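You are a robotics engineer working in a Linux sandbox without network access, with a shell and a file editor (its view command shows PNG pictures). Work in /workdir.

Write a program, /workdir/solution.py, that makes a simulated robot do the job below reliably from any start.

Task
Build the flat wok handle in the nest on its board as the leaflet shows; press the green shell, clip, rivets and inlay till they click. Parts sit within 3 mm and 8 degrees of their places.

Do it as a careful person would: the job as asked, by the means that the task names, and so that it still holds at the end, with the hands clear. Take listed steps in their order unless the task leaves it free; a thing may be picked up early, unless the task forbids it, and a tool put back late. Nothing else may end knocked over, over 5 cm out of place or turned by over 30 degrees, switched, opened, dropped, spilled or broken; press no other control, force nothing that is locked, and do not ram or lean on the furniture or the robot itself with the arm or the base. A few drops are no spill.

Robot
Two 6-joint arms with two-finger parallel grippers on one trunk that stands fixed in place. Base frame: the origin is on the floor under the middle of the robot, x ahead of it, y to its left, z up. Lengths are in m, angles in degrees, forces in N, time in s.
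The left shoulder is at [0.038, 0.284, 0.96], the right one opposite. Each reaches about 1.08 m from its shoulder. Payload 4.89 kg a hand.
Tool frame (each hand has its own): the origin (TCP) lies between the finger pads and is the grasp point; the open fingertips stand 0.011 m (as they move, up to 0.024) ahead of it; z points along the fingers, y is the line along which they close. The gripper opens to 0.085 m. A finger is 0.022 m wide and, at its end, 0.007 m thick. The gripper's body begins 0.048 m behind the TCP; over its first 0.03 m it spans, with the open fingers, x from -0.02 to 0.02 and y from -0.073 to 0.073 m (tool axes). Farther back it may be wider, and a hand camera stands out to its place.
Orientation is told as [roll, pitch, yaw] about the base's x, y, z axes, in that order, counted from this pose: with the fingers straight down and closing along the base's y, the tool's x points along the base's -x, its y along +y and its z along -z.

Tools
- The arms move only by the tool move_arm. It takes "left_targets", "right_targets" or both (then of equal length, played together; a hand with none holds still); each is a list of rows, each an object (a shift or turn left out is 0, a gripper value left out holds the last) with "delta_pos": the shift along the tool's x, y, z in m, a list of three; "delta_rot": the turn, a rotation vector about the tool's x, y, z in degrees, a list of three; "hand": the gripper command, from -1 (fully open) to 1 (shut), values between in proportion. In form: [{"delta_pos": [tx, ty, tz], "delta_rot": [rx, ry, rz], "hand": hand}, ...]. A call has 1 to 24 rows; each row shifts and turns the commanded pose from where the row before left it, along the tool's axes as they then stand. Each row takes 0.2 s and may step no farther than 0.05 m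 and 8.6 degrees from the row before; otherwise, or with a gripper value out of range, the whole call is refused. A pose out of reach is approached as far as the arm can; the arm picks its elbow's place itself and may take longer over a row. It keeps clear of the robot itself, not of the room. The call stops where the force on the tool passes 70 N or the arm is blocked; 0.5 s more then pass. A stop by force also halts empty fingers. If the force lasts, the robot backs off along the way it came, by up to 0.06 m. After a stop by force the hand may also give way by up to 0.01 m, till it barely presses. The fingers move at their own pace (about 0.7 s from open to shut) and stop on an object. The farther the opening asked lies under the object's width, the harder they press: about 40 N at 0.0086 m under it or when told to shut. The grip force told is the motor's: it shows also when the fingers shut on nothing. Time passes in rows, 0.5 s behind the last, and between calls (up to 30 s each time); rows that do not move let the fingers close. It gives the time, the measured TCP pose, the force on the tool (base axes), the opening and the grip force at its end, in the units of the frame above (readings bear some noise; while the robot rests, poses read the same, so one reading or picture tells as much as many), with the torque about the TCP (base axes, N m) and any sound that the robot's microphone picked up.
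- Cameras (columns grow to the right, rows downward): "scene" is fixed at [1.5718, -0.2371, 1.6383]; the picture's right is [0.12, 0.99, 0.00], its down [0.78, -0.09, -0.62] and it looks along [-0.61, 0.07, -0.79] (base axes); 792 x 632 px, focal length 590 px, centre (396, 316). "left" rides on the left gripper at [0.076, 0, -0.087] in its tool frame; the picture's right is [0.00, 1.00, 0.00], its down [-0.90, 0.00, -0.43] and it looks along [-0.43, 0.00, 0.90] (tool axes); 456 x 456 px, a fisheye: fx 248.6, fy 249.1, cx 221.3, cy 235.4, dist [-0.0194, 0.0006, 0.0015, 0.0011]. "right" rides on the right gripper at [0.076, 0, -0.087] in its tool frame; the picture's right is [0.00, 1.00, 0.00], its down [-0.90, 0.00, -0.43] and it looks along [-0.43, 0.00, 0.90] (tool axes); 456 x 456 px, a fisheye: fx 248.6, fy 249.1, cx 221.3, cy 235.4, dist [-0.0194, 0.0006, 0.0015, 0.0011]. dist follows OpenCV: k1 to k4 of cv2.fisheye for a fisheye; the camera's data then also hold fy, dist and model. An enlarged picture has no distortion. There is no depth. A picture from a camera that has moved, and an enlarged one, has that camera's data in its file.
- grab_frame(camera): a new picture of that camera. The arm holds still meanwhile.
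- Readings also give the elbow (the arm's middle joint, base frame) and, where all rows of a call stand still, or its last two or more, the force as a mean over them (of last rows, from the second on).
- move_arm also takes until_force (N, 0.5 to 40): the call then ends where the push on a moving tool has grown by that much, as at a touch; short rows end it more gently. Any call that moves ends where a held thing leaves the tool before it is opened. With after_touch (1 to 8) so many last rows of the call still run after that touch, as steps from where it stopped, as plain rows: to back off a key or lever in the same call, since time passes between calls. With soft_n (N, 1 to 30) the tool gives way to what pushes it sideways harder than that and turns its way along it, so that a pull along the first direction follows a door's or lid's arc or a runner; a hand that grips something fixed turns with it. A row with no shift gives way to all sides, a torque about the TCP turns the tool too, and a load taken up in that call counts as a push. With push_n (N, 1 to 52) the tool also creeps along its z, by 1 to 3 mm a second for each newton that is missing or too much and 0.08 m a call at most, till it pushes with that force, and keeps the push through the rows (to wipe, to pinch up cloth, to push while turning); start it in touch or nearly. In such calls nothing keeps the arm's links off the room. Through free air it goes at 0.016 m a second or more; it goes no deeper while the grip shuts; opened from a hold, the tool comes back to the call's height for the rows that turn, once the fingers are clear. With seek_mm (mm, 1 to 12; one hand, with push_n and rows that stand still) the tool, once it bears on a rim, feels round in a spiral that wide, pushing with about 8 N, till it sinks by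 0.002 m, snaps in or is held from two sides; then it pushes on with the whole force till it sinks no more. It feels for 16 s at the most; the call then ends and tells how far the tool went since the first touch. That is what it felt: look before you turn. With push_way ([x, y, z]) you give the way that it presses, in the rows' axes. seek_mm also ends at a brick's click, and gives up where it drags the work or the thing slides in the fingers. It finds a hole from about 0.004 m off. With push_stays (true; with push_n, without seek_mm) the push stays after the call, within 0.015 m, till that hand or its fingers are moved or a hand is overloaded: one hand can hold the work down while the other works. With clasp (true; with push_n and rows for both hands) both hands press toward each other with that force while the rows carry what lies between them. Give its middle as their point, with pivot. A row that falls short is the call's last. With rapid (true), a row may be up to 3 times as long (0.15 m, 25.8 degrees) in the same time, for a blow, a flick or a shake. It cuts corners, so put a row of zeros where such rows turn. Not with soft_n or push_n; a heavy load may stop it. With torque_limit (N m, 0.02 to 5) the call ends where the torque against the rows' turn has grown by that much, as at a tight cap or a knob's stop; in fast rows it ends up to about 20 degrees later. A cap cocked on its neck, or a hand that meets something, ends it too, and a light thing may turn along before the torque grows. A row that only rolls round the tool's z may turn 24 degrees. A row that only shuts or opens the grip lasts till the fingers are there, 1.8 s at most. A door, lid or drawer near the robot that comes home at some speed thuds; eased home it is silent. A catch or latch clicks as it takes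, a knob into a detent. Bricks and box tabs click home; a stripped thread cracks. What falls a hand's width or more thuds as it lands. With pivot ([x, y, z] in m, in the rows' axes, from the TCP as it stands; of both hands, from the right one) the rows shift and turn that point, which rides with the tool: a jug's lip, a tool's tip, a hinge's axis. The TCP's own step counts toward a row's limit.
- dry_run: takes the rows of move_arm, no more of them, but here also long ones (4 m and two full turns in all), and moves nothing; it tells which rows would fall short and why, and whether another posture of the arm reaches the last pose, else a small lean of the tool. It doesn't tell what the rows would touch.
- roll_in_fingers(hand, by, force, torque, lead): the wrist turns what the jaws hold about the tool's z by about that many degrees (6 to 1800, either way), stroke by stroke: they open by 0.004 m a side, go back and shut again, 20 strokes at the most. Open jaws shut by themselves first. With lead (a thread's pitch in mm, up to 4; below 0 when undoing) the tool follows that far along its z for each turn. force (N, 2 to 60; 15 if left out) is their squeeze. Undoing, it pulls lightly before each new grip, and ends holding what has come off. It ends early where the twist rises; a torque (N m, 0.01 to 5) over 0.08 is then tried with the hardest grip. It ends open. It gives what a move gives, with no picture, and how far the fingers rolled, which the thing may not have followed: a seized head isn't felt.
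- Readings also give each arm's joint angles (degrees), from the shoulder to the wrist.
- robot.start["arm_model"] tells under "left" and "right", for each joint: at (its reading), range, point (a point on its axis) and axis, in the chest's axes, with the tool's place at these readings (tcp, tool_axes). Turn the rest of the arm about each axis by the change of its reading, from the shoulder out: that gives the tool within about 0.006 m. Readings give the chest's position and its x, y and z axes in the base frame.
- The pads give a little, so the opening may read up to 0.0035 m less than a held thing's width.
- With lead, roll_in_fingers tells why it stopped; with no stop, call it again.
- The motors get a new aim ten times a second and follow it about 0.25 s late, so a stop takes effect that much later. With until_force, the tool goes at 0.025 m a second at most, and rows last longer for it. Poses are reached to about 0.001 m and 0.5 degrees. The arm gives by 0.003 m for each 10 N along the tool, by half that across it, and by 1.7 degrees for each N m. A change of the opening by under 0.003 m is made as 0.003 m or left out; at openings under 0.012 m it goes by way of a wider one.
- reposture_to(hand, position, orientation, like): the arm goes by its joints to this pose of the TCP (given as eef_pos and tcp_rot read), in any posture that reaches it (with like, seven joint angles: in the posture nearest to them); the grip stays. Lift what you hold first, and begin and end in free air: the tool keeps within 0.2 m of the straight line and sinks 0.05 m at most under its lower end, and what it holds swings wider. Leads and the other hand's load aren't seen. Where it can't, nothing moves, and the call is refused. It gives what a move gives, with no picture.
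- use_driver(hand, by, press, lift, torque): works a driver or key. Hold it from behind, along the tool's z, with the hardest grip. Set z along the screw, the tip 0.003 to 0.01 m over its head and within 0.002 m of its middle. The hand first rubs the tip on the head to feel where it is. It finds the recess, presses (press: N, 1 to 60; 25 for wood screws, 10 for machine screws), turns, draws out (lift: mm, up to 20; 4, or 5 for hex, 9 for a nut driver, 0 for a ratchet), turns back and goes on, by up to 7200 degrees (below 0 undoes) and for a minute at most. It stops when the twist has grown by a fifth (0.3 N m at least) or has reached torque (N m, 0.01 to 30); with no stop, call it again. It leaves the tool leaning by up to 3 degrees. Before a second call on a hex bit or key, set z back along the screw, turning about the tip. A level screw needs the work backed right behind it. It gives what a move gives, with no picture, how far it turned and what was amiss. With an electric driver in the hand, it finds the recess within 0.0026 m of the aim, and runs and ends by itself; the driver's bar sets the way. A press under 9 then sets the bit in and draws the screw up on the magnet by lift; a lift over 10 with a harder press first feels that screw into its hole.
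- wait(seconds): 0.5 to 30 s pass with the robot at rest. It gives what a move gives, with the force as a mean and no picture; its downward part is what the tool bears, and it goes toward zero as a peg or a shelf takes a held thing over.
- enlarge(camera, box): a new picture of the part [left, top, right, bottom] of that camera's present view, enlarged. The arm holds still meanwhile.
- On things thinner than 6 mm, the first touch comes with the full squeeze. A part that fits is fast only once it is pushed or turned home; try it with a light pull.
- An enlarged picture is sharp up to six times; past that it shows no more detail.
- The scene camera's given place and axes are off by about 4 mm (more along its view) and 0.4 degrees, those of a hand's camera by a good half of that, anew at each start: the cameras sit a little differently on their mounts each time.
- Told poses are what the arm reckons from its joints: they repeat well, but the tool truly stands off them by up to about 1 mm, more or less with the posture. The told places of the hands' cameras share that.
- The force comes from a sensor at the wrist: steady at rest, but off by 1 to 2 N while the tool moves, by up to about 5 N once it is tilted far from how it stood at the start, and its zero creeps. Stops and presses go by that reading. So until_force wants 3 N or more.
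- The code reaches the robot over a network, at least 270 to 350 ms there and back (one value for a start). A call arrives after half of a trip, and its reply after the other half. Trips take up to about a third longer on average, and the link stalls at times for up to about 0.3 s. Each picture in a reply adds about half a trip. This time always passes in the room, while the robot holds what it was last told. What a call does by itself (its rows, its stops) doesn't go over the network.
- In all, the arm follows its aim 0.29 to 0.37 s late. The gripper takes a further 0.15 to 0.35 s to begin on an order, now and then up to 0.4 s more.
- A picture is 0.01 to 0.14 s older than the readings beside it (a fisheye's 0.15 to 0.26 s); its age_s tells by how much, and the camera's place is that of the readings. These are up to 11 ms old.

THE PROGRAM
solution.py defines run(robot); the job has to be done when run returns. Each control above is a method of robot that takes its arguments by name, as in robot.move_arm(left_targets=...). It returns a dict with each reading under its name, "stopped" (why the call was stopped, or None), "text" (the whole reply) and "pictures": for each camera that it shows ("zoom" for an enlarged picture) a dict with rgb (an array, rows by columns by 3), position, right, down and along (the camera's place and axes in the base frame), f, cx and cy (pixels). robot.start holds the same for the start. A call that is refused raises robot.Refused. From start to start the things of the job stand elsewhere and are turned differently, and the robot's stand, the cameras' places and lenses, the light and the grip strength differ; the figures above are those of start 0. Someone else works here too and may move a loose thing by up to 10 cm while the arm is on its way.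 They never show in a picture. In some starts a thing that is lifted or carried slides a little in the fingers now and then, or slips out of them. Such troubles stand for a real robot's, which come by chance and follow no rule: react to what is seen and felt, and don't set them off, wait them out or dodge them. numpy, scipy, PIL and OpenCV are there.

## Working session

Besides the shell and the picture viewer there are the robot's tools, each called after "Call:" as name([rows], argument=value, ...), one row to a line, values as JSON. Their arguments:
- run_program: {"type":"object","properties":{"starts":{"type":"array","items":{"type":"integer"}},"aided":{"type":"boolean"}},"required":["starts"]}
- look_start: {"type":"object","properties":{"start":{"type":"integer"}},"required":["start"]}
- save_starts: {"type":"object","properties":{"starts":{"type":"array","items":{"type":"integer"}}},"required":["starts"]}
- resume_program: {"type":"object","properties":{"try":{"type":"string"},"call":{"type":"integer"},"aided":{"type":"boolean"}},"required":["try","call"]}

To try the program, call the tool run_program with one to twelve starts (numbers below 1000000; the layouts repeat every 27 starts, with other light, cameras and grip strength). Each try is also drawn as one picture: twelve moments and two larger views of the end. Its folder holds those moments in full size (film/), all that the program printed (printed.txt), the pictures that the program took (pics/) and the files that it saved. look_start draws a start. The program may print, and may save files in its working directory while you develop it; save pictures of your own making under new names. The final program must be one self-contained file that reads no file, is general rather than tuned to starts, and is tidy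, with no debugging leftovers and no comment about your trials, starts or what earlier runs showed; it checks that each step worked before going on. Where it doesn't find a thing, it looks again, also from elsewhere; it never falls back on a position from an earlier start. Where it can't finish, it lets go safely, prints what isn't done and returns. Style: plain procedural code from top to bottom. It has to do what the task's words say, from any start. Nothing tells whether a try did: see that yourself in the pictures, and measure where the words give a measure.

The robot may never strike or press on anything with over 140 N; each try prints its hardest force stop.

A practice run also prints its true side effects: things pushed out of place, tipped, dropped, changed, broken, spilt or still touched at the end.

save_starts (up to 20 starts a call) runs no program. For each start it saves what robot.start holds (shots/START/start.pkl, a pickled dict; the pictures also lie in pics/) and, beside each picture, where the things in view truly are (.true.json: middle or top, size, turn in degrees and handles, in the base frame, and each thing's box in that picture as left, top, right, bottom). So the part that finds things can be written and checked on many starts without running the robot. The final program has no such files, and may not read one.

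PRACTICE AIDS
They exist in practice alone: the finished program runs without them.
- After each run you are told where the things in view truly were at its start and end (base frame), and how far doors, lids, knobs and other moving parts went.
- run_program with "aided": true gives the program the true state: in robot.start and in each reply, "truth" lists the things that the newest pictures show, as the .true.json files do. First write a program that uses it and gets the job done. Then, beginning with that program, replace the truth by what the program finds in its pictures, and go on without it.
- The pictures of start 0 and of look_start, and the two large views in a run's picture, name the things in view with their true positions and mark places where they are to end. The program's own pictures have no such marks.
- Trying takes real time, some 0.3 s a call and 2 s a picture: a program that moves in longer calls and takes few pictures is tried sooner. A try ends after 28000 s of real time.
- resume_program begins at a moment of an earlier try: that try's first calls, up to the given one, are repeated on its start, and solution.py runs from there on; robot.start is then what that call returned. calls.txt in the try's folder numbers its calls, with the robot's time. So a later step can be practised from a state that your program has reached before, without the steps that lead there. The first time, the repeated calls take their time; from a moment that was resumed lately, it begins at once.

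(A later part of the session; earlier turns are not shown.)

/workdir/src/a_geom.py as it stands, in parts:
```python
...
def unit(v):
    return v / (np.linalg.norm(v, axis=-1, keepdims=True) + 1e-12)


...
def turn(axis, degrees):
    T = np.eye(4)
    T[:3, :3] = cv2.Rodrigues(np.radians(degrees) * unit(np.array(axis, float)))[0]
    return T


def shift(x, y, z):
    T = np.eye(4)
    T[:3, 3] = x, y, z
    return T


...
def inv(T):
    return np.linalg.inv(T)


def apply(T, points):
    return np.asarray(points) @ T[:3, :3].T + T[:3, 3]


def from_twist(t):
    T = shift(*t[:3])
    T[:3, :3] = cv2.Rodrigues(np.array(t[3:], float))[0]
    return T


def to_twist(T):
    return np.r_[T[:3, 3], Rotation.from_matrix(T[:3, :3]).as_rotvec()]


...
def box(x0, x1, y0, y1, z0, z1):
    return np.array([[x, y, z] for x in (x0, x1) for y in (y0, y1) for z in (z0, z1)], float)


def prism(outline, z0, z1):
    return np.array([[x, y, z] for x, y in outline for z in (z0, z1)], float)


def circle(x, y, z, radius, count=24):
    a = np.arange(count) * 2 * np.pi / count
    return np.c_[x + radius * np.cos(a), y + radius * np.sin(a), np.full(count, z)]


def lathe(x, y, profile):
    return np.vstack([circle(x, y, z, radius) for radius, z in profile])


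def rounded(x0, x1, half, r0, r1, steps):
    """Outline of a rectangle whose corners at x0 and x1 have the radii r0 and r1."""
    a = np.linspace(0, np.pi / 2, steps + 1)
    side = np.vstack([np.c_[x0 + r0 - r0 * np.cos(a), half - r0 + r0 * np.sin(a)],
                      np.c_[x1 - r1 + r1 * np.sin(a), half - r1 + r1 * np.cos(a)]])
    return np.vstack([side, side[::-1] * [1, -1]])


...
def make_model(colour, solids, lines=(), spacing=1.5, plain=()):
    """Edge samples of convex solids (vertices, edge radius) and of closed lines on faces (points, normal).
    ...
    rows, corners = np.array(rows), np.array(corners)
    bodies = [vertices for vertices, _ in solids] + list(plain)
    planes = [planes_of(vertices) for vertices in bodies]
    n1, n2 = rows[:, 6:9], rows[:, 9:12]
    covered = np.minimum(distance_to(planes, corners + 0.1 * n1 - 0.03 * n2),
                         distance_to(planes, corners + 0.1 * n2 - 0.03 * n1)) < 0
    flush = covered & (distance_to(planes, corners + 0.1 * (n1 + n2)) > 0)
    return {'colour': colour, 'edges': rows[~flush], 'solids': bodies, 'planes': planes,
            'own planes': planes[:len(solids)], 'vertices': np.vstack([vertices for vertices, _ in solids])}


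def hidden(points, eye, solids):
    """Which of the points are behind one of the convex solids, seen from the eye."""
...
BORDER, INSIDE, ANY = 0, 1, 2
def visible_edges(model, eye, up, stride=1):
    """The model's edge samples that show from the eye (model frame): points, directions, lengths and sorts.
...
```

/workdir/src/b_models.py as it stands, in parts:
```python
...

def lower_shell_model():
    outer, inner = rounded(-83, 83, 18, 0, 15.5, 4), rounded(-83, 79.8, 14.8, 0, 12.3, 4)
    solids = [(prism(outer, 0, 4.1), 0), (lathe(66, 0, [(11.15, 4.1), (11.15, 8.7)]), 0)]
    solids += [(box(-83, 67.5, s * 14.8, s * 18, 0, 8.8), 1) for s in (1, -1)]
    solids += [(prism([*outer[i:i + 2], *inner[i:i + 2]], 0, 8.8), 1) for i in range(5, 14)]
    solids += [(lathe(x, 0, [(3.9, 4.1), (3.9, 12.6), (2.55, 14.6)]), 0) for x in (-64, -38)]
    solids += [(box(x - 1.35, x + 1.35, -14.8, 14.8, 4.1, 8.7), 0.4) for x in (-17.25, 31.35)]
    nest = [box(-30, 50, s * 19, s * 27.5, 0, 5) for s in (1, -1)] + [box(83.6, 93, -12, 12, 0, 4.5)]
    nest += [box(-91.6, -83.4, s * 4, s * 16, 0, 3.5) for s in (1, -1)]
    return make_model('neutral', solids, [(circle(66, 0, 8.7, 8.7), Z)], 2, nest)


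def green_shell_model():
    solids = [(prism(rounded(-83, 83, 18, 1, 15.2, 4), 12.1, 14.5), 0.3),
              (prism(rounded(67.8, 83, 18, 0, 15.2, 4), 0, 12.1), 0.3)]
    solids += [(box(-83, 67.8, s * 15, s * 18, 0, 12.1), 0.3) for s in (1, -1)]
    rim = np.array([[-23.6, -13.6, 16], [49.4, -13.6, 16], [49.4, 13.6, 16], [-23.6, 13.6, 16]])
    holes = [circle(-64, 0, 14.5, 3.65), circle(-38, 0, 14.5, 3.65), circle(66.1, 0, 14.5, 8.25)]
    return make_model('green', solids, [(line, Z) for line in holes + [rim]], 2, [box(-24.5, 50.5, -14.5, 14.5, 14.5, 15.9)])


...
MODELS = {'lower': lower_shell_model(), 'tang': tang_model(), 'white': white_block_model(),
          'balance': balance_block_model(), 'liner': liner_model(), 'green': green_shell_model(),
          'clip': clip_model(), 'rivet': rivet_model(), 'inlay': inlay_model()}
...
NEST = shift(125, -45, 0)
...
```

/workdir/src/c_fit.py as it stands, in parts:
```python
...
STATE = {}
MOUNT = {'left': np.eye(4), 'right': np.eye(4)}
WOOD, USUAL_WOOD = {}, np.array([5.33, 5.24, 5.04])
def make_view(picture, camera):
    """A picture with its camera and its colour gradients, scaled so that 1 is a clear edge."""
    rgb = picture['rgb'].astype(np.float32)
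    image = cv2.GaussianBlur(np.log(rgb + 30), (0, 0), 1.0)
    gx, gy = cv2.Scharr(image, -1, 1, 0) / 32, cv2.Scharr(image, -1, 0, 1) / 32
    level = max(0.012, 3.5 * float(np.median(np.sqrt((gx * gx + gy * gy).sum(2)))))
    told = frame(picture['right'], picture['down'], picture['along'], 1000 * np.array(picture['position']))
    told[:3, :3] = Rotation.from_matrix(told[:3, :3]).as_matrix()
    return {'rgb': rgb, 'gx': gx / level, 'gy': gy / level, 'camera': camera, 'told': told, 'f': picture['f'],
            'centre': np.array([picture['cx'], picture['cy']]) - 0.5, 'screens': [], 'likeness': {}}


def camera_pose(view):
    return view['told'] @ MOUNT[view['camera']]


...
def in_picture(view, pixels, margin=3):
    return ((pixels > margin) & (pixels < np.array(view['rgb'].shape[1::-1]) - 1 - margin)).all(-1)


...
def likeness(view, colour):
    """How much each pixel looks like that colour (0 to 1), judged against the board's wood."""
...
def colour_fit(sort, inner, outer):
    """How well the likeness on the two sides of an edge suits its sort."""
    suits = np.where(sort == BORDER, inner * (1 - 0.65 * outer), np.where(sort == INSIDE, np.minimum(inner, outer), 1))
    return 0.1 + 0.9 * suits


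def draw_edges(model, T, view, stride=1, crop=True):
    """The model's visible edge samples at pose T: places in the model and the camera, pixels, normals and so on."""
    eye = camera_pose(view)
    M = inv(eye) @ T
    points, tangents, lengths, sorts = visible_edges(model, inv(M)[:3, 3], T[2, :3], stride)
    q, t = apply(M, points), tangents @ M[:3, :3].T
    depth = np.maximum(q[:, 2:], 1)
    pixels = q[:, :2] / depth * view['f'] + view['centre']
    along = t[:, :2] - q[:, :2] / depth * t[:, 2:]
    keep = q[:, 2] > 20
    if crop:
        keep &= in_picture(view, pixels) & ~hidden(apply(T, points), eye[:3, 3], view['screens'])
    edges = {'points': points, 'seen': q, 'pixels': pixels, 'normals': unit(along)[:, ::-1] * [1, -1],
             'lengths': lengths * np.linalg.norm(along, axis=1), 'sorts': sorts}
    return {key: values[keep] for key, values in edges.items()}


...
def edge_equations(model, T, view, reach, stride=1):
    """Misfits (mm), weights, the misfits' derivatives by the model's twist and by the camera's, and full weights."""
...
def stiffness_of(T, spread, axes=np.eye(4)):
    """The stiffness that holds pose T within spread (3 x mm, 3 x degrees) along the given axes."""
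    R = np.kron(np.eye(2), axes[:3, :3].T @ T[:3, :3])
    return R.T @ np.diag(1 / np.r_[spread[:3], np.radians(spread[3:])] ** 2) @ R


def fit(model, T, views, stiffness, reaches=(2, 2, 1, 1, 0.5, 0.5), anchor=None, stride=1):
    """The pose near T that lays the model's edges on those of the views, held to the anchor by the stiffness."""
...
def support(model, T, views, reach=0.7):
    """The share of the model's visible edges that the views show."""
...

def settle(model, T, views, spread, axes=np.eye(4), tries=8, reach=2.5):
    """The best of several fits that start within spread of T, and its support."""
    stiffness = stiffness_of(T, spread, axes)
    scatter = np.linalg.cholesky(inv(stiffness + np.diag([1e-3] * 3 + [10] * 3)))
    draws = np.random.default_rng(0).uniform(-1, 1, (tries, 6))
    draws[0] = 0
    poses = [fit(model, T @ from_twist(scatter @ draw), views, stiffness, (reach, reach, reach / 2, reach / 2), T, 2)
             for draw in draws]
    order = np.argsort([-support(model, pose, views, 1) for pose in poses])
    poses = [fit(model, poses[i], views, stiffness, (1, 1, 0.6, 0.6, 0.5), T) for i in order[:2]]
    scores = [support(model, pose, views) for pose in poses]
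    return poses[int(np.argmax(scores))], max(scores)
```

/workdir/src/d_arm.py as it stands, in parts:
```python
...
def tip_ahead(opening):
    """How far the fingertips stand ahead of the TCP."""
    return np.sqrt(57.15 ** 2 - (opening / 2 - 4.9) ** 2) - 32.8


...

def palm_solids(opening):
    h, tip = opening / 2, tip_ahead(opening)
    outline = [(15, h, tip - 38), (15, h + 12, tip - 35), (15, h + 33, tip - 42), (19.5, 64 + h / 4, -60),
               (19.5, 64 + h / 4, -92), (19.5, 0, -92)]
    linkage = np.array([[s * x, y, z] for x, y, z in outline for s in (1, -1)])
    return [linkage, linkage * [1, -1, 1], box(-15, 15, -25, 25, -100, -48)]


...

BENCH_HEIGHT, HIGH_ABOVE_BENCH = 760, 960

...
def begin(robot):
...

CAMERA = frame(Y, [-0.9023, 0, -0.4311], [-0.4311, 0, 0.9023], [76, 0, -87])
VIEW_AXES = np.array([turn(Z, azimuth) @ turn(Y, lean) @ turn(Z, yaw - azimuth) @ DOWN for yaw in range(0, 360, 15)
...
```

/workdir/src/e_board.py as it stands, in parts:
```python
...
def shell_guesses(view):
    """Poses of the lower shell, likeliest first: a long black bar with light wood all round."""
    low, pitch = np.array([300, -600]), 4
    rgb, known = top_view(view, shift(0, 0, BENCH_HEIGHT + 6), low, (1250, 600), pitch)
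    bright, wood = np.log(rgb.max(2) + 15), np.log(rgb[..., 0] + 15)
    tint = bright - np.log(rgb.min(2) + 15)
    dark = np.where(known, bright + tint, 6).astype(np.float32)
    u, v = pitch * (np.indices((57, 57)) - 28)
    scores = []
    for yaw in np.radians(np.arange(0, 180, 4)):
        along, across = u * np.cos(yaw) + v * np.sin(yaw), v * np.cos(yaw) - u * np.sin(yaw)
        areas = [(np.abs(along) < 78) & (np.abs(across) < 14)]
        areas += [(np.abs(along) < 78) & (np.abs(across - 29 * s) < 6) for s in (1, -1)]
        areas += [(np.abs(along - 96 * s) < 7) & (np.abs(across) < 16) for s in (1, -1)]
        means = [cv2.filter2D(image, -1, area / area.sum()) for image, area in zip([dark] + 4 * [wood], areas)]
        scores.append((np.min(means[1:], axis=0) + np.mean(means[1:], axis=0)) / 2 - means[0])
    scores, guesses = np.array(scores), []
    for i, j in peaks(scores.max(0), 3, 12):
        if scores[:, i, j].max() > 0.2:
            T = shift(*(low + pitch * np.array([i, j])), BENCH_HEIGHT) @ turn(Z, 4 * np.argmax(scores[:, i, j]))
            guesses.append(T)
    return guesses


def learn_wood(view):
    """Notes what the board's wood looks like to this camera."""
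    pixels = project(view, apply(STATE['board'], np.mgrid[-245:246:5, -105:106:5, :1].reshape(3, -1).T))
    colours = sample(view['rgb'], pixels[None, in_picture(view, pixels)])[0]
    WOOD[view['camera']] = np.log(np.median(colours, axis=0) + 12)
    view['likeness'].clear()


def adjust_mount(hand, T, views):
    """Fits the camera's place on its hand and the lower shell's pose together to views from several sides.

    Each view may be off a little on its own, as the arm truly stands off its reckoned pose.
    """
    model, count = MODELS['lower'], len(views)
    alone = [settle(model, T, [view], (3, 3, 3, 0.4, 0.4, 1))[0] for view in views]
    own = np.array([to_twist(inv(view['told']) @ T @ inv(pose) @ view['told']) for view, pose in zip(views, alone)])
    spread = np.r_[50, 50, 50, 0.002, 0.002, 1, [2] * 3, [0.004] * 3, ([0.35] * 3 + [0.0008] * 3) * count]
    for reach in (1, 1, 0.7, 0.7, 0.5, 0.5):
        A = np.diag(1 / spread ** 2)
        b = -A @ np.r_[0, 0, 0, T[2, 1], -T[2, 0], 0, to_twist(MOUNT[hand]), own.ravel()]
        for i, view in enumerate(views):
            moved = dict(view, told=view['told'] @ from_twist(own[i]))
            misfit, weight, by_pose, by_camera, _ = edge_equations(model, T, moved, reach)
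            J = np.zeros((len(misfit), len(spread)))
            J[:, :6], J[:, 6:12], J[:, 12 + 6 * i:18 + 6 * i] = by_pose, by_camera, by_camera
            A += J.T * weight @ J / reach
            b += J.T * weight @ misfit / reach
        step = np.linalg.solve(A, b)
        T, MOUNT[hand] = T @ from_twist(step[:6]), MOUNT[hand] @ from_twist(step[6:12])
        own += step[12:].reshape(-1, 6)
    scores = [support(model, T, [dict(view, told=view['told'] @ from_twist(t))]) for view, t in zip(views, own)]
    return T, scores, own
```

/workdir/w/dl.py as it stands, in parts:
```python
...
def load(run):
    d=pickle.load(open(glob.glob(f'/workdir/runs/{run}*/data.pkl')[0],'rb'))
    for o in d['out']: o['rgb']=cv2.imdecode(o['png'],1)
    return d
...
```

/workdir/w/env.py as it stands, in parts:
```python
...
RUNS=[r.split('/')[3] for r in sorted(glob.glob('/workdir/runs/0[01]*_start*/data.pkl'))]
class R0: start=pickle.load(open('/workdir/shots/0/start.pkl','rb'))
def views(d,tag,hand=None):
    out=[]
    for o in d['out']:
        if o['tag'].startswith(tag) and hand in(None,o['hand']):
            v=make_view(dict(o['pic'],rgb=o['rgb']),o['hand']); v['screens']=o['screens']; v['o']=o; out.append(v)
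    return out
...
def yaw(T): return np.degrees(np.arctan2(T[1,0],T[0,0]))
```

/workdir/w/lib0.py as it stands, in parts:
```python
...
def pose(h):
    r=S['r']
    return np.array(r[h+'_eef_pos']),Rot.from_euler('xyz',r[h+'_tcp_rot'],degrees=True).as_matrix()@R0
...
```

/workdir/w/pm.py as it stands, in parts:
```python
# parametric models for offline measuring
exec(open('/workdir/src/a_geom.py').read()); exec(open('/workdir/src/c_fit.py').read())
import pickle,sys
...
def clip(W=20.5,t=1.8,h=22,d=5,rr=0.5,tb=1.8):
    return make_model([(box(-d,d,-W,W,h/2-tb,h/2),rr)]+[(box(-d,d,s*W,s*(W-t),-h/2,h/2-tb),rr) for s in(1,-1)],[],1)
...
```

View /workdir/w/a.png

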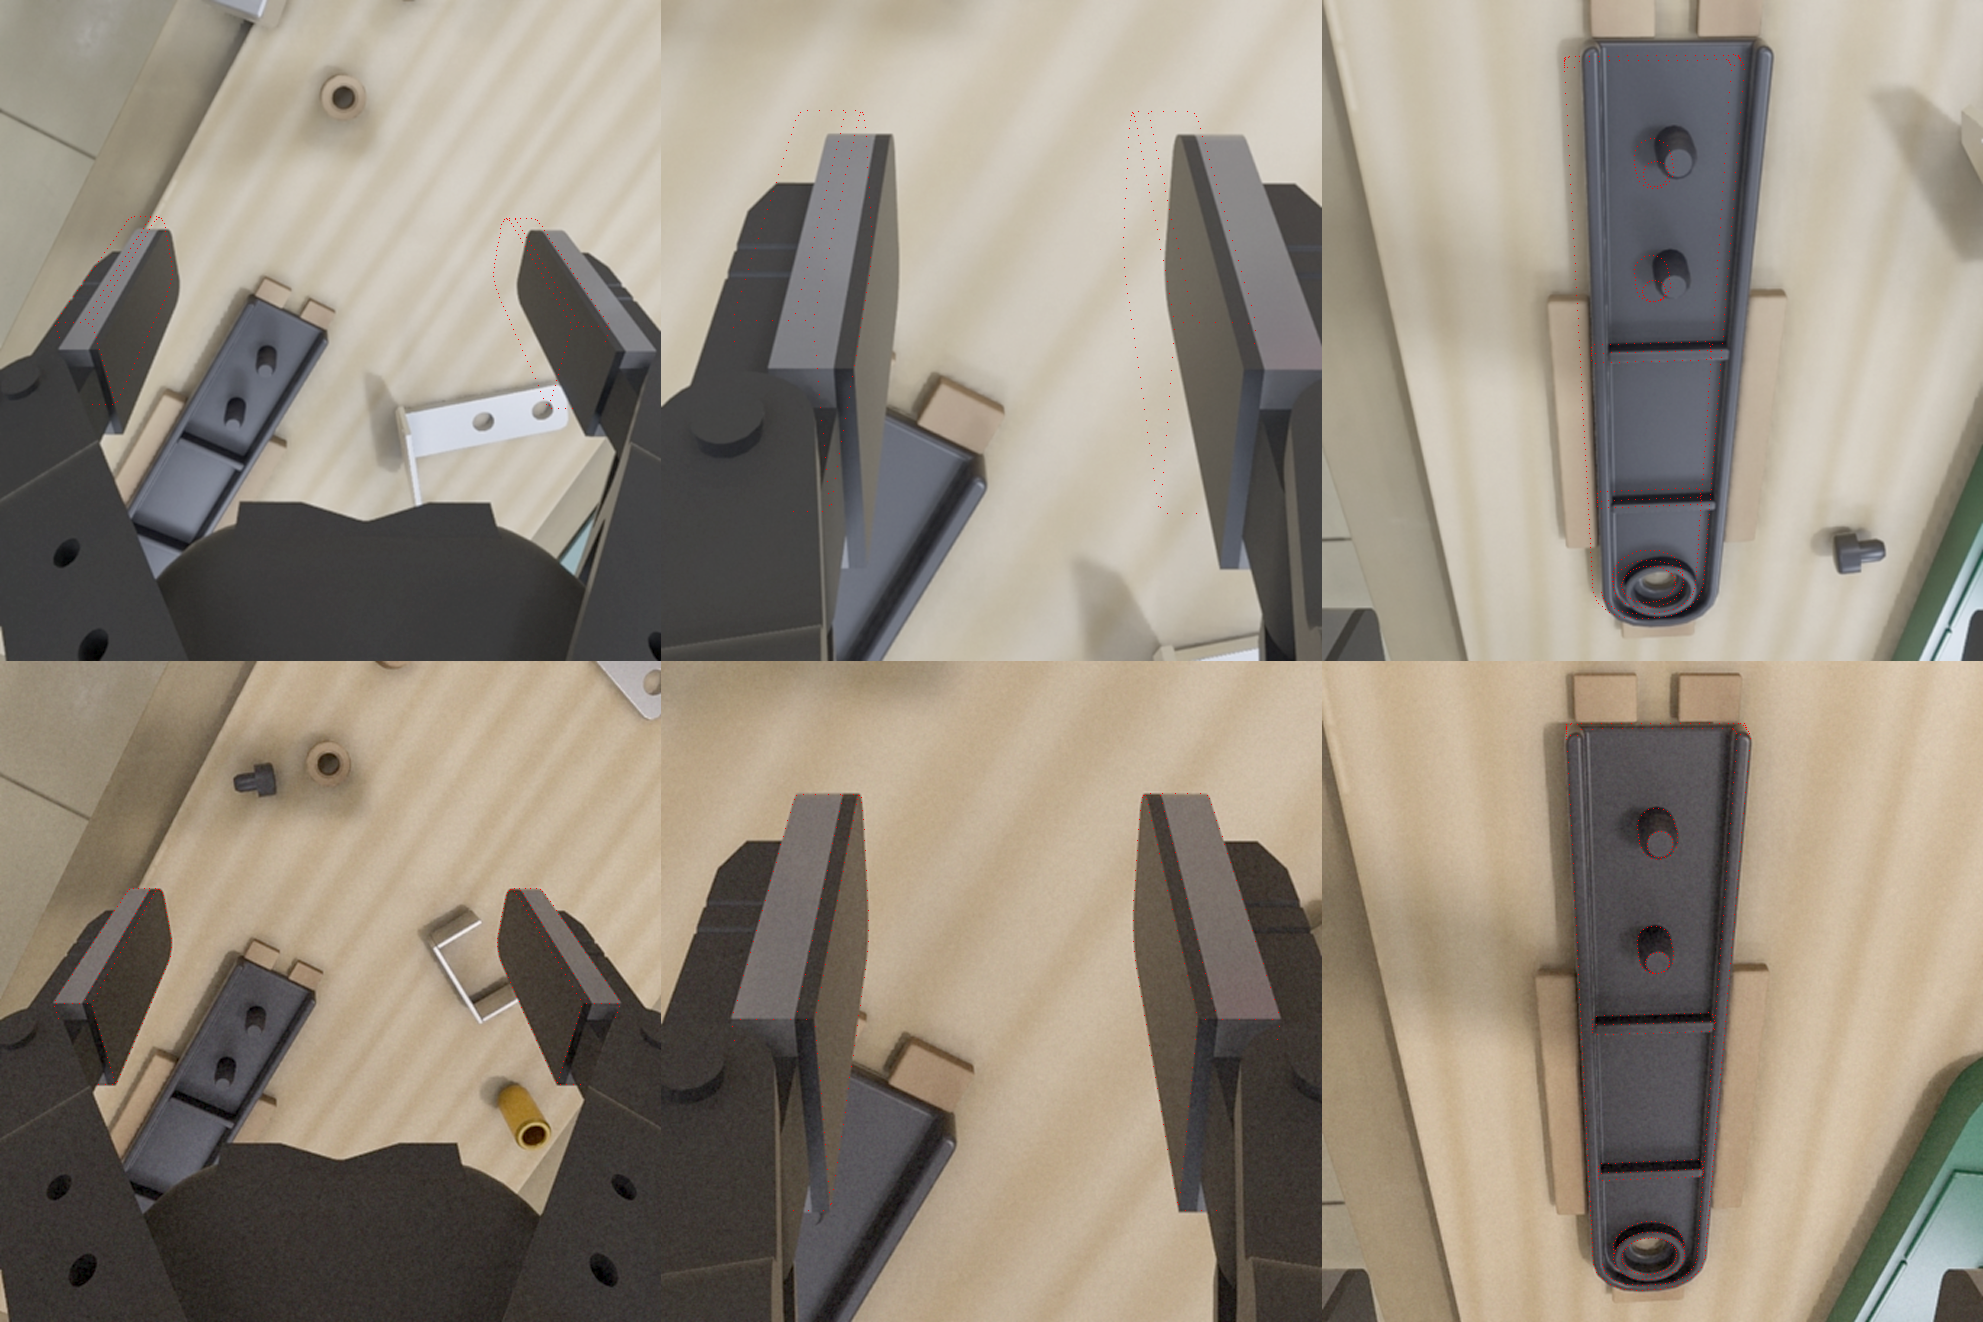

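```bash
cd /workdir && python - <<'E'
s=open('src/b_models.py').read()
i=s.index('def lower_shell_model'); j=s.index('def green_shell_model')
s=s[:i]+'''def lower_shell_model():
    outer, inner = rounded(-82.6, 82.6, 17.6, 0, 14.6, 4), rounded(-82.6, 79.85, 14.85, 0, 11.85, 4)
    solids = [(prism(outer, 0, 4.1), 0), (lathe(66.1, 0, [(11.15, 4.1), (11.15, 8.5)]), 0)]
    solids += [(box(-82.6, 68, s * 14.85, s * 17.6, 0, 8.55), 0.4) for s in (1, -1)]
    solids += [(prism([*outer[i:i + 2], *inner[i:i + 2]], 0, 8.55), 0.4) for i in range(5, 14)]
    solids += [(lathe(x, 0, [(3.9, 4.1), (3.9, 11.9), (2.6, 14.45)]), 0) for x in (-63.8, -37.8)]
    solids += [(box(x - 1.5, x + 1.5, -14.85, 14.85, 4.1, 8.5), 0.4) for x in (-17.1, 31.55)]
    nest = [box(-30, 50, s * 19, s * 27.5, 0, 5) for s in (1, -1)] + [box(83.6, 93, -12, 12, 0, 4.5)]
    nest += [box(-91.6, -83.4, s * 4, s * 16, 0, 3.5) for s in (1, -1)]
    return make_model('neutral', solids, [(circle(66.1, 0, 8.5, 8.5), Z)], 2, nest)


'''+s[j:]
open('src/b_models.py','w').write(s)
s=open('src/a_geom.py').read()
s=s.replace("'vertices': np.vstack([vertices for vertices, _ in solids])}","'vertices': np.vstack([vertices for vertices, _ in solids]), 'seen from': {}}")
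open('src/a_geom.py','w').write(s)
s=open('src/d_arm.py').read()
s=s.replace("- 32.8","- 31.7").replace("[-0.9023, 0, -0.4311], [-0.4311, 0, 0.9023]","[-0.9019, 0, -0.4320], [-0.4320, 0, 0.9019]") if False else s.replace("- 32.8","- 31.8")
s=s.replace("def palm_solids",'''def pad_model(opening):
    h, tip = opening / 2 + 0.2, tip_ahead(opening)
    pad = np.array([[x, y, z] for z, x in rounded(tip - 37.4, tip, 10.95, 0, 4.7, 3) for y in (h, h + 6.7)])
    seam = np.array([[10.95, h + 1.55, tip - 37.2], [10.95, h + 1.55, tip - 3]])
    links = [box(-7.5, 7.5, h + 6.7, h + 13, tip - 45, tip - 6.5), box(-8, 8, h + 3, h + 16, tip - 70, tip - 38)]
    sides = np.array([[1, 1, 1], [1, -1, 1]])
    return make_model('neutral', [(pad * s, 0) for s in sides], [(seam * s, X) for s in sides], 1.5,
                      [link * s for link in links for s in sides])


def palm_solids''')
open('src/d_arm.py','w').write(s)
s=open('src/c_fit.py').read()
s=s.replace("'screens': [], 'likeness': {}}","'screens': [], 'likeness': {}, 'maps': {}}")
s=s.replace('''    points, tangents, lengths, sorts = visible_edges(model, inv(M)[:3, 3], T[2, :3], stride)
''','''    origin = inv(M)[:3, 3]
    key = (stride, *np.round(np.r_[40 * unit(origin), 8 * np.log(np.linalg.norm(origin)), 4 * T[2, :3]]))
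    if len(model['seen from']) > 1500:
        model['seen from'].clear()
    if key not in model['seen from']:
        model['seen from'][key] = visible_edges(model, origin, T[2, :3], stride)
    points, tangents, lengths, sorts = model['seen from'][key]
''')
s=s[:s.index('def settle')]+'''def edge_maps(view, colour, cell):
    """Coarse maps of where the view has edges of each sort and of each of 16 directions, in cells of so many pixels."""
    if (colour, cell) not in view['maps']:
        power = view['gx'] ** 2 + view['gy'] ** 2
        gx, gy = (np.take_along_axis(view[g], power.argmax(2)[..., None], 2)[..., 0] for g in ('gx', 'gy'))
        y, x = np.nonzero(cv2.Canny(np.int16(200 * gx), np.int16(200 * gy), 50, 110, L2gradient=True))
        clear = np.clip(np.sqrt(power[y, x].sum(1)) - 0.4, 0, 1)
        normals, angle = unit(np.c_[gx[y, x], gy[y, x]]), np.arctan2(gy[y, x], gx[y, x]) * 8 / np.pi
        sides = [likeness(view, colour)[tuple(np.clip(np.round(np.c_[x, y] + k * normals).astype(int), 0,
                                                      np.array(gx.shape[::-1]) - 1).T[::-1])] for k in (-2, 2)]
        maps = np.zeros((3, 16, gx.shape[0] // cell + 1, gx.shape[1] // cell + 1), np.float32)
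        for sort, flip, k in np.ndindex(3, 2, 3):
            way = np.round(angle).astype(int) + k - 1
            value = clear * np.clip(1.7 - np.abs(way - angle), 0, 1) * colour_fit(sort, sides[flip], sides[1 - flip])
            np.maximum.at(maps[sort], ((way + 8 * flip) % 16, y // cell, x // cell), value)
        flat = maps.reshape(-1, maps.shape[-1])
        near, far = (cv2.dilate(flat, np.ones((n, n), np.uint8)) for n in (3, 5))
        view['maps'][colour, cell] = (0.35 * flat + 0.45 * near + 0.2 * far).astype(np.float16).reshape(maps.shape)
    return view['maps'][colour, cell]


def sweep(model, T, views, offsets, grain):
    """How well the model at pose T, shifted by each of the offsets, meets the views' edges to about grain mm."""
    found, total = np.zeros(len(offsets)), np.full(len(offsets), 3.0)
    for view in views:
        edges = draw_edges(model, T, view, 1, crop=False)
        if len(edges['lengths']) < 4:
            continue
        weights = np.cumsum(edges['lengths'] * np.where(edges['sorts'] == BORDER, 1, 0.5))
        picks = np.searchsorted(weights, (np.arange(70) + 0.5) / 70 * weights[-1])
        picks = picks[~hidden(apply(T, edges['points'][picks]), camera_pose(view)[:3, 3], view['screens'])]
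        cell = int(np.clip(np.round(grain * view['f'] / np.median(edges['seen'][:, 2])), 2, 12))
        maps = edge_maps(view, model['colour'], cell)
        q = np.float32(edges['seen'][picks]) + np.float32(offsets @ camera_pose(view)[:3, :3])[:, None]
        pixels = q[..., :2] / q[..., 2:] * view['f'] + np.float32(view['centre'])
        inside = in_picture(view, pixels)
        x, y = (np.where(inside, pixels[..., k] + 0.5, 0).astype(int) // cell for k in (0, 1))
        way = np.round(np.arctan2(*edges['normals'][picks].T[::-1]) * 8 / np.pi).astype(int) % 16
        found += (maps[edges['sorts'][picks], way, y, x] * inside).sum(1, dtype=float) * weights[-1] / 70
        total += (0.15 + 0.85 * inside).sum(1) * weights[-1] / 70
    return found / total


def settle(model, T, views, spread, axes=np.eye(4), tries=12):
    """The best of several fits within spread (3 x mm, 3 x degrees, along the axes) of pose T, and its support."""
    random, spread = np.random.default_rng(0), np.array(spread, float)
    stiffness, grain = stiffness_of(T, spread, axes), np.clip(spread[:3].max() / 4, 0.8, 2)
    starts = []
    for i in range(tries):
        turned = from_twist(np.r_[0, 0, 0, axes[:3, :3] @ np.radians(spread[3:] * random.uniform(-1, 1, 3) * (i > 0))]) @ T
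        turned[:3, 3] = T[:3, 3]
        offsets = spread[:3] * random.uniform(-1, 1, (300, 3)) @ axes[:3, :3].T
        scores = sweep(model, turned, views, offsets, grain)
        starts.append((scores.max(), shift(*offsets[np.argmax(scores)]) @ turned))
    starts = [T] + [pose for _, pose in sorted(starts, key=lambda start: -start[0])[:3]]
    poses = [fit(model, pose, views, stiffness, (2, 2, 1.5, 1, 1, 0.6, 0.6, 0.5), T) for pose in starts]
    scores = [support(model, pose, views) for pose in poses]
    return poses[int(np.argmax(scores))], max(scores)
'''
open('src/c_fit.py','w').write(s)
s=open('src/e_board.py').read()
s=s[:s.index('def adjust_mount')]+'''def adjust_mount(hand, T, views, pads):
    """Fits the camera's place on its hand to views of the finger pads and of the lower shell (near pose T).

    Each view of the shell may be off a little on its own, as the arm truly stands off its reckoned pose.
    Gives the shell's pose and the least support among the views.
    """
    model, count = MODELS['lower'], len(views)
    MOUNT[hand] = np.eye(4)
    tools = [view['told'] @ inv(CAMERA) for view, _ in pads]
    (view, fingers), tool = pads[0], tools[0]
    seen = settle(fingers, tool, [view], (6, 6, 10, 0.2, 0.2, 0.2), view['told'], tries=20)[0]
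    MOUNT[hand] = inv(view['told']) @ tool @ inv(seen) @ view['told']
    T = settle(model, T, views, (7, 7, 4, 0.1, 0.1, 2))[0]
    alone = [settle(model, T, [view], (2.5, 2.5, 1.5, 0.3, 0.3, 0.7), tries=4)[0] for view in views]
    own = np.array([to_twist(inv(view['told']) @ T @ inv(pose) @ view['told']) for view, pose in zip(views, alone)])
    spread = np.r_[50, 50, 0.5, 0.001, 0.001, 1, 2, 2, 3, [0.004] * 3, ([0.35] * 3 + [0.0008] * 3) * count]
    for reach in (1, 1, 0.7, 0.7, 0.5, 0.5):
        A, scores = np.diag(1 / spread ** 2), []
        b = -A @ np.r_[0, 0, T[2, 3] - BENCH_HEIGHT, T[2, 1], -T[2, 0], 0, to_twist(MOUNT[hand]), own.ravel()]
        sights = [(model, T, dict(view, told=view['told'] @ from_twist(t))) for view, t in zip(views, own)]
        for i, sight in enumerate(sights + [(fingers, tool, view) for (view, fingers), tool in zip(pads, tools)]):
            misfit, weight, by_pose, by_camera, full = edge_equations(*sight, reach)
            J = np.zeros((len(misfit), len(spread)))
            J[:, 6:12] = by_camera
            if i < count:
                J[:, :6], J[:, 12 + 6 * i:18 + 6 * i] = by_pose, by_camera
            A += J.T * weight @ J / reach
            b += J.T * weight @ misfit / reach
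            scores.append(weight.sum() / (full.sum() + 3))
        step = np.linalg.solve(A, b)
        T, MOUNT[hand] = T @ from_twist(step[:6]), MOUNT[hand] @ from_twist(step[6:12])
        own += step[12:].reshape(-1, 6)
    return T, scores
'''
s=s.replace("view['likeness'].clear()","view.update(likeness={}, maps={})")
s=s.replace("low, pitch = np.array([300, -600]), 4","low, pitch = np.array([400, -500]), 5").replace("(1250, 600)","(1150, 450)").replace("np.indices((57, 57)) - 28","np.indices((45, 45)) - 22").replace("area / area.sum())","np.float32(area / area.sum()))").replace("np.arange(0, 180, 4)","np.arange(0, 180, 5)").replace("turn(Z, 4 * np","turn(Z, 5 * np")
open('src/e_board.py','w').write(s)
s=open('src/d_arm.py').read().replace("BENCH_HEIGHT, HIGH_ABOVE_BENCH = 760, 960","BENCH_HEIGHT, HIGH_ABOVE_BENCH = 759, 960"); open('src/d_arm.py','w').write(s)
E
cat > w/t1.py <<'E'
exec(open('/workdir/w/env.py').read())
import multiprocessing as mp
cal2=pickle.load(open('/workdir/w/cal2.pkl','rb'))
def work(r):
    d=load(r); begin(R0); L=d['B']@NEST
    t=time.time(); v=views(d,'over'); g=shell_guesses(v[0]) if r!=RUNS[0] else [L]; t1=time.time()-t
    res=[settle(MODELS['lower'],g[0]@turn(Z,a),v,(7,7,0.5,0.1,0.1,4)) for a in(0,180)]
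    T,sc=max(res,key=lambda x:x[1]); 
    if r==RUNS[0]: T=L
    s=f"{r[4:]} {(inv(L)@T)[:3,3]} {yaw(T):.1f} {np.array([x[1] for x in res])} {t1:.1f} {time.time()-t:.1f}"
    c={}; STATE['board']=T@inv(NEST)
    for hand in('right','left'):
        vs=views(d,'cal',hand); learn_wood(vs[0]); fv=views(d,'fingers',hand)
        for f in fv: f['screens']=[]
        t=time.time()
        T2,scs=adjust_mount(hand,T,[vs[i] for i in(0,1,3)],[(fv[0],pad_model(85.2))])
        m=to_twist(inv(cal2[r][hand][0])@MOUNT[hand]); c[hand]=(MOUNT[hand].copy(),T2,WOOD[hand])
        s+=f"\n    {hand[0]} {(inv(L)@T2)[:3,3]} {yaw(T2):.2f} {m[:3]} {np.degrees(m[3:])} {np.array(scs)} {time.time()-t:.1f}"
    print(s,flush=True); return c
with mp.Pool(2) as p: cal=dict(zip(RUNS,p.map(work,RUNS)))
pickle.dump(cal,open('/workdir/w/cal.pkl','wb'))
E
python w/t1.py | cut -c1-130
```

```text
start9 [-0.  0.  0.] -45.0 [0.47 0.37] 0.0 0.8
    r [-0.95  1.12  1.4 ] -45.11 [-0.05 -0.07  0.24] [-0.1   0.02 -0.01] [0.59 0.53 0.47 0.59] 2.3
    l [-0.16  0.64  0.75] -45.28 [0.15 0.43 0.39] [ 0.12 -0.07 -0.  ] [0.64 0.61 0.56 0.52] 2.2
start38 [ 0.18 -1.25  2.2 ] -44.9 [0.36 0.5 ] 1.5 2.5
    r [-0.92  0.73  0.91] -45.08 [-0.03 -0.04  0.45] [-0.13  0.   -0.01] [0.56 0.51 0.46 0.58] 2.4
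    l [0.07 0.06 0.53] -45.23 [0.01 0.03 0.27] [-0.07 -0.01  0.01] [0.69 0.64 0.62 0.61] 2.2
start27 [-0.24 -0.22  0.36] -44.8 [0.34 0.46] 1.5 2.2
    r [-0.6   0.39  0.67] -45.17 [-0.13  0.09  0.08] [-0.05  0.09  0.04] [0.6  0.54 0.49 0.6 ] 2.6
    l [-1.32  0.75 -0.01] -45.00 [-0.21  0.14  0.07] [-0.02  0.07 -0.07] [0.63 0.57 0.52 0.54] 2.7
start43 [-2.37  0.92  0.98] -44.5 [0.33 0.44] 1.7 2.4
    r [-0.59  0.64  0.39] -45.18 [-0.13  0.16  0.08] [0.   0.07 0.03] [0.57 0.54 0.48 0.66] 2.3
    l [0.11 1.13 0.04] -44.88 [-0.35  0.03  0.12] [-0.07  0.13 -0.05] [0.64 0.56 0.55 0.66] 2.8
start28 [ 1.37  0.82 -1.69] -44.9 [0.32 0.4 ] 1.8 2.4
    r [ 0.35 -0.01  0.68] -45.05 [-0.13 -0.14  0.14] [-0.15  0.05 -0.01] [0.59 0.53 0.46 0.5 ] 2.4
    l [-0.52  0.03 -0.5 ] -44.87 [-0.31 -0.04  0.11] [-0.1   0.12 -0.04] [0.59 0.53 0.53 0.54] 2.4
start47 [-0.93  1.52 -0.93] -45.1 [0.36 0.45] 1.8 2.4
    r [-0.69  0.82  0.78] -45.09 [ 0.11 -0.08  0.42] [-0.14 -0.04  0.04] [0.61 0.55 0.49 0.49] 2.3
    l [-0.06  0.82 -0.68] -44.96 [-0.2   0.18  0.3 ] [ 0.    0.09 -0.02] [0.67 0.49 0.5  0.39] 2.8
start52 [-0.64 -1.97 -0.16] -44.5 [0.35 0.38] 1.6 2.5
    r [0.2  0.57 0.73] -44.92 [-0.19 -0.17  0.19] [-0.15  0.07 -0.05] [0.66 0.5  0.45 0.6 ] 3.2
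    l [-0.3   0.36  0.74] -45.01 [-0.18 -0.17  0.19] [-0.17  0.08 -0.01] [0.62 0.55 0.49 0.68] 2.9
start32 [1.85 2.19 0.78] -44.9 [0.34 0.46] 1.9 2.9
    r [0.87 0.4  1.15] -45.18 [ 0.14 -0.12  0.26] [-0.16 -0.06  0.  ] [0.58 0.54 0.46 0.67] 3.0
    l [-0.77  1.39  0.5 ] -45.06 [ 0.06 -0.15  0.07] [-0.14 -0.04 -0.01] [0.61 0.69 0.61 0.63] 2.7
start29 [ 0.3  -1.33  0.94] -43.7 [0.33 0.41] 1.7 2.3
    r [0.24 0.45 0.96] -45.02 [-0.22 -0.08  0.42] [-0.14  0.08 -0.07] [0.6  0.56 0.5  0.66] 2.1
    l [-0.8   1.57  0.05] -44.89 [-5.05 -2.24  6.47] [-0.28  0.53  0.02] [0.7  0.55 0.52 0.69] 2.9
start33 [-2.02 -1.26 -1.52] -44.5 [0.44 0.5 ] 1.9 2.8
    r [-0.52 -0.29  0.15] -44.86 [-0.24  0.    0.22] [-0.07  0.09 -0.04] [0.56 0.52 0.42 0.52] 3.0
    l [-1.28 -0.88  0.22] -45.00 [-0.23 -0.04  0.3 ] [-0.1   0.1  -0.01] [0.56 0.54 0.44 0.54] 2.9
start31 [-1.4   1.77  1.78] -44.5 [0.37 0.44] 1.8 2.6
    r [-0.93  0.37  0.06] -45.03 [-0.22  0.04  0.33] [-0.08  0.12 -0.01] [0.57 0.54 0.43 0.52] 2.9
    l [-0.69  0.95 -0.63] -44.85 [-0.14 -0.01  0.5 ] [-0.11  0.03 -0.05] [0.68 0.52 0.51 0.58] 2.6
start34 [-0.12  0.23  0.12] -43.1 [0.34 0.38] 1.7 2.5
    r [0.8  0.53 0.65] -44.90 [-0.27  0.    0.42] [-0.09  0.09 -0.08] [0.51 0.5  0.44 0.52] 2.5
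    l [-0.2   0.19  0.75] -45.00 [-0.17  0.    0.33] [-0.07  0.08 -0.05] [0.66 0.6  0.51 0.52] 2.5
start35 [-3.47 -3.98  0.7 ] -44.6 [0.35 0.43] 1.7 2.3
    r [-1.18  0.6   1.06] -44.86 [-0.38 -0.06  0.23] [-0.13  0.16 -0.04] [0.61 0.56 0.47 0.6 ] 2.3
    l [-0.3  -0.    0.49] -44.85 [-0.12 -0.1   0.33] [-0.14  0.03 -0.06] [0.66 0.54 0.52 0.6 ] 2.1
start42 [1.91 2.32 0.22] -44.6 [0.34 0.41] 1.5 2.1
    r [0.68 0.28 0.85] -45.00 [-0.19 -0.02  0.36] [-0.1   0.07 -0.05] [0.6  0.54 0.47 0.66] 2.1
    l [-0.39 -0.31 -0.12] -45.07 [-0.14  0.08  0.36] [-0.05  0.07  0.01] [0.57 0.52 0.44 0.54] 2.1
start37 [ 2.02 -0.72 -0.79] -45.3 [0.34 0.42] 1.5 2.1
    r [-0.39  0.31  0.61] -45.24 [-0.09  0.18  0.07] [0.01 0.06 0.  ] [0.6  0.55 0.48 0.61] 1.9
    l [-1.28  0.61  0.02] -45.13 [-0.12  0.1   0.19] [-0.04  0.07  0.01] [0.58 0.55 0.48 0.63] 2.0
start45 [ 0.32 -2.08 -1.05] -43.9 [0.37 0.44] 1.5 2.1
    r [-0.88  0.76  0.79] -45.07 [-0.02 -0.17  0.21] [-0.16  0.02  0.01] [0.61 0.55 0.5  0.62] 2.0
    l [0.65 1.05 0.54] -45.21 [ 0.15 -0.03  0.14] [-0.09 -0.08 -0.01] [0.63 0.65 0.57 0.52] 2.0
start40 [-1.65  0.19 -2.35] -44.1 [0.32 0.41] 1.5 2.1
    r [-0.07  0.03  0.14] -45.05 [-0.14  0.15  0.17] [-0.02  0.08  0.02] [0.61 0.53 0.48 0.62] 2.0
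    l [-0.78 -0.13 -0.74] -45.22 [ 0.22  0.22 -0.08] [ 0.01 -0.11  0.01] [0.55 0.56 0.55 0.38] 2.1
start49 [-0.05  0.4  -0.77] -44.6 [0.36 0.44] 1.5 2.1
    r [ 0.37 -0.01  0.96] -45.13 [-0.13  0.07  0.32] [-0.07  0.06 -0.01] [0.59 0.53 0.49 0.56] 1.9
    l [-0.19 -0.54 -0.18] -45.17 [-0.18  0.28  0.27] [0.06 0.1  0.02] [0.52 0.51 0.5  0.57] 2.0
start51 [-1.26 -2.12  1.65] -44.9 [0.32 0.4 ] 1.5 2.1
    r [-0.11  0.61  1.01] -45.07 [ 0.03 -0.26  0.32] [-0.24 -0.02  0.01] [0.6  0.56 0.49 0.63] 2.1
    l [0.29 0.16 0.54] -45.08 [-0.09 -0.18  0.24] [-0.18  0.05  0.01] [0.58 0.53 0.47 0.6 ] 2.1
```

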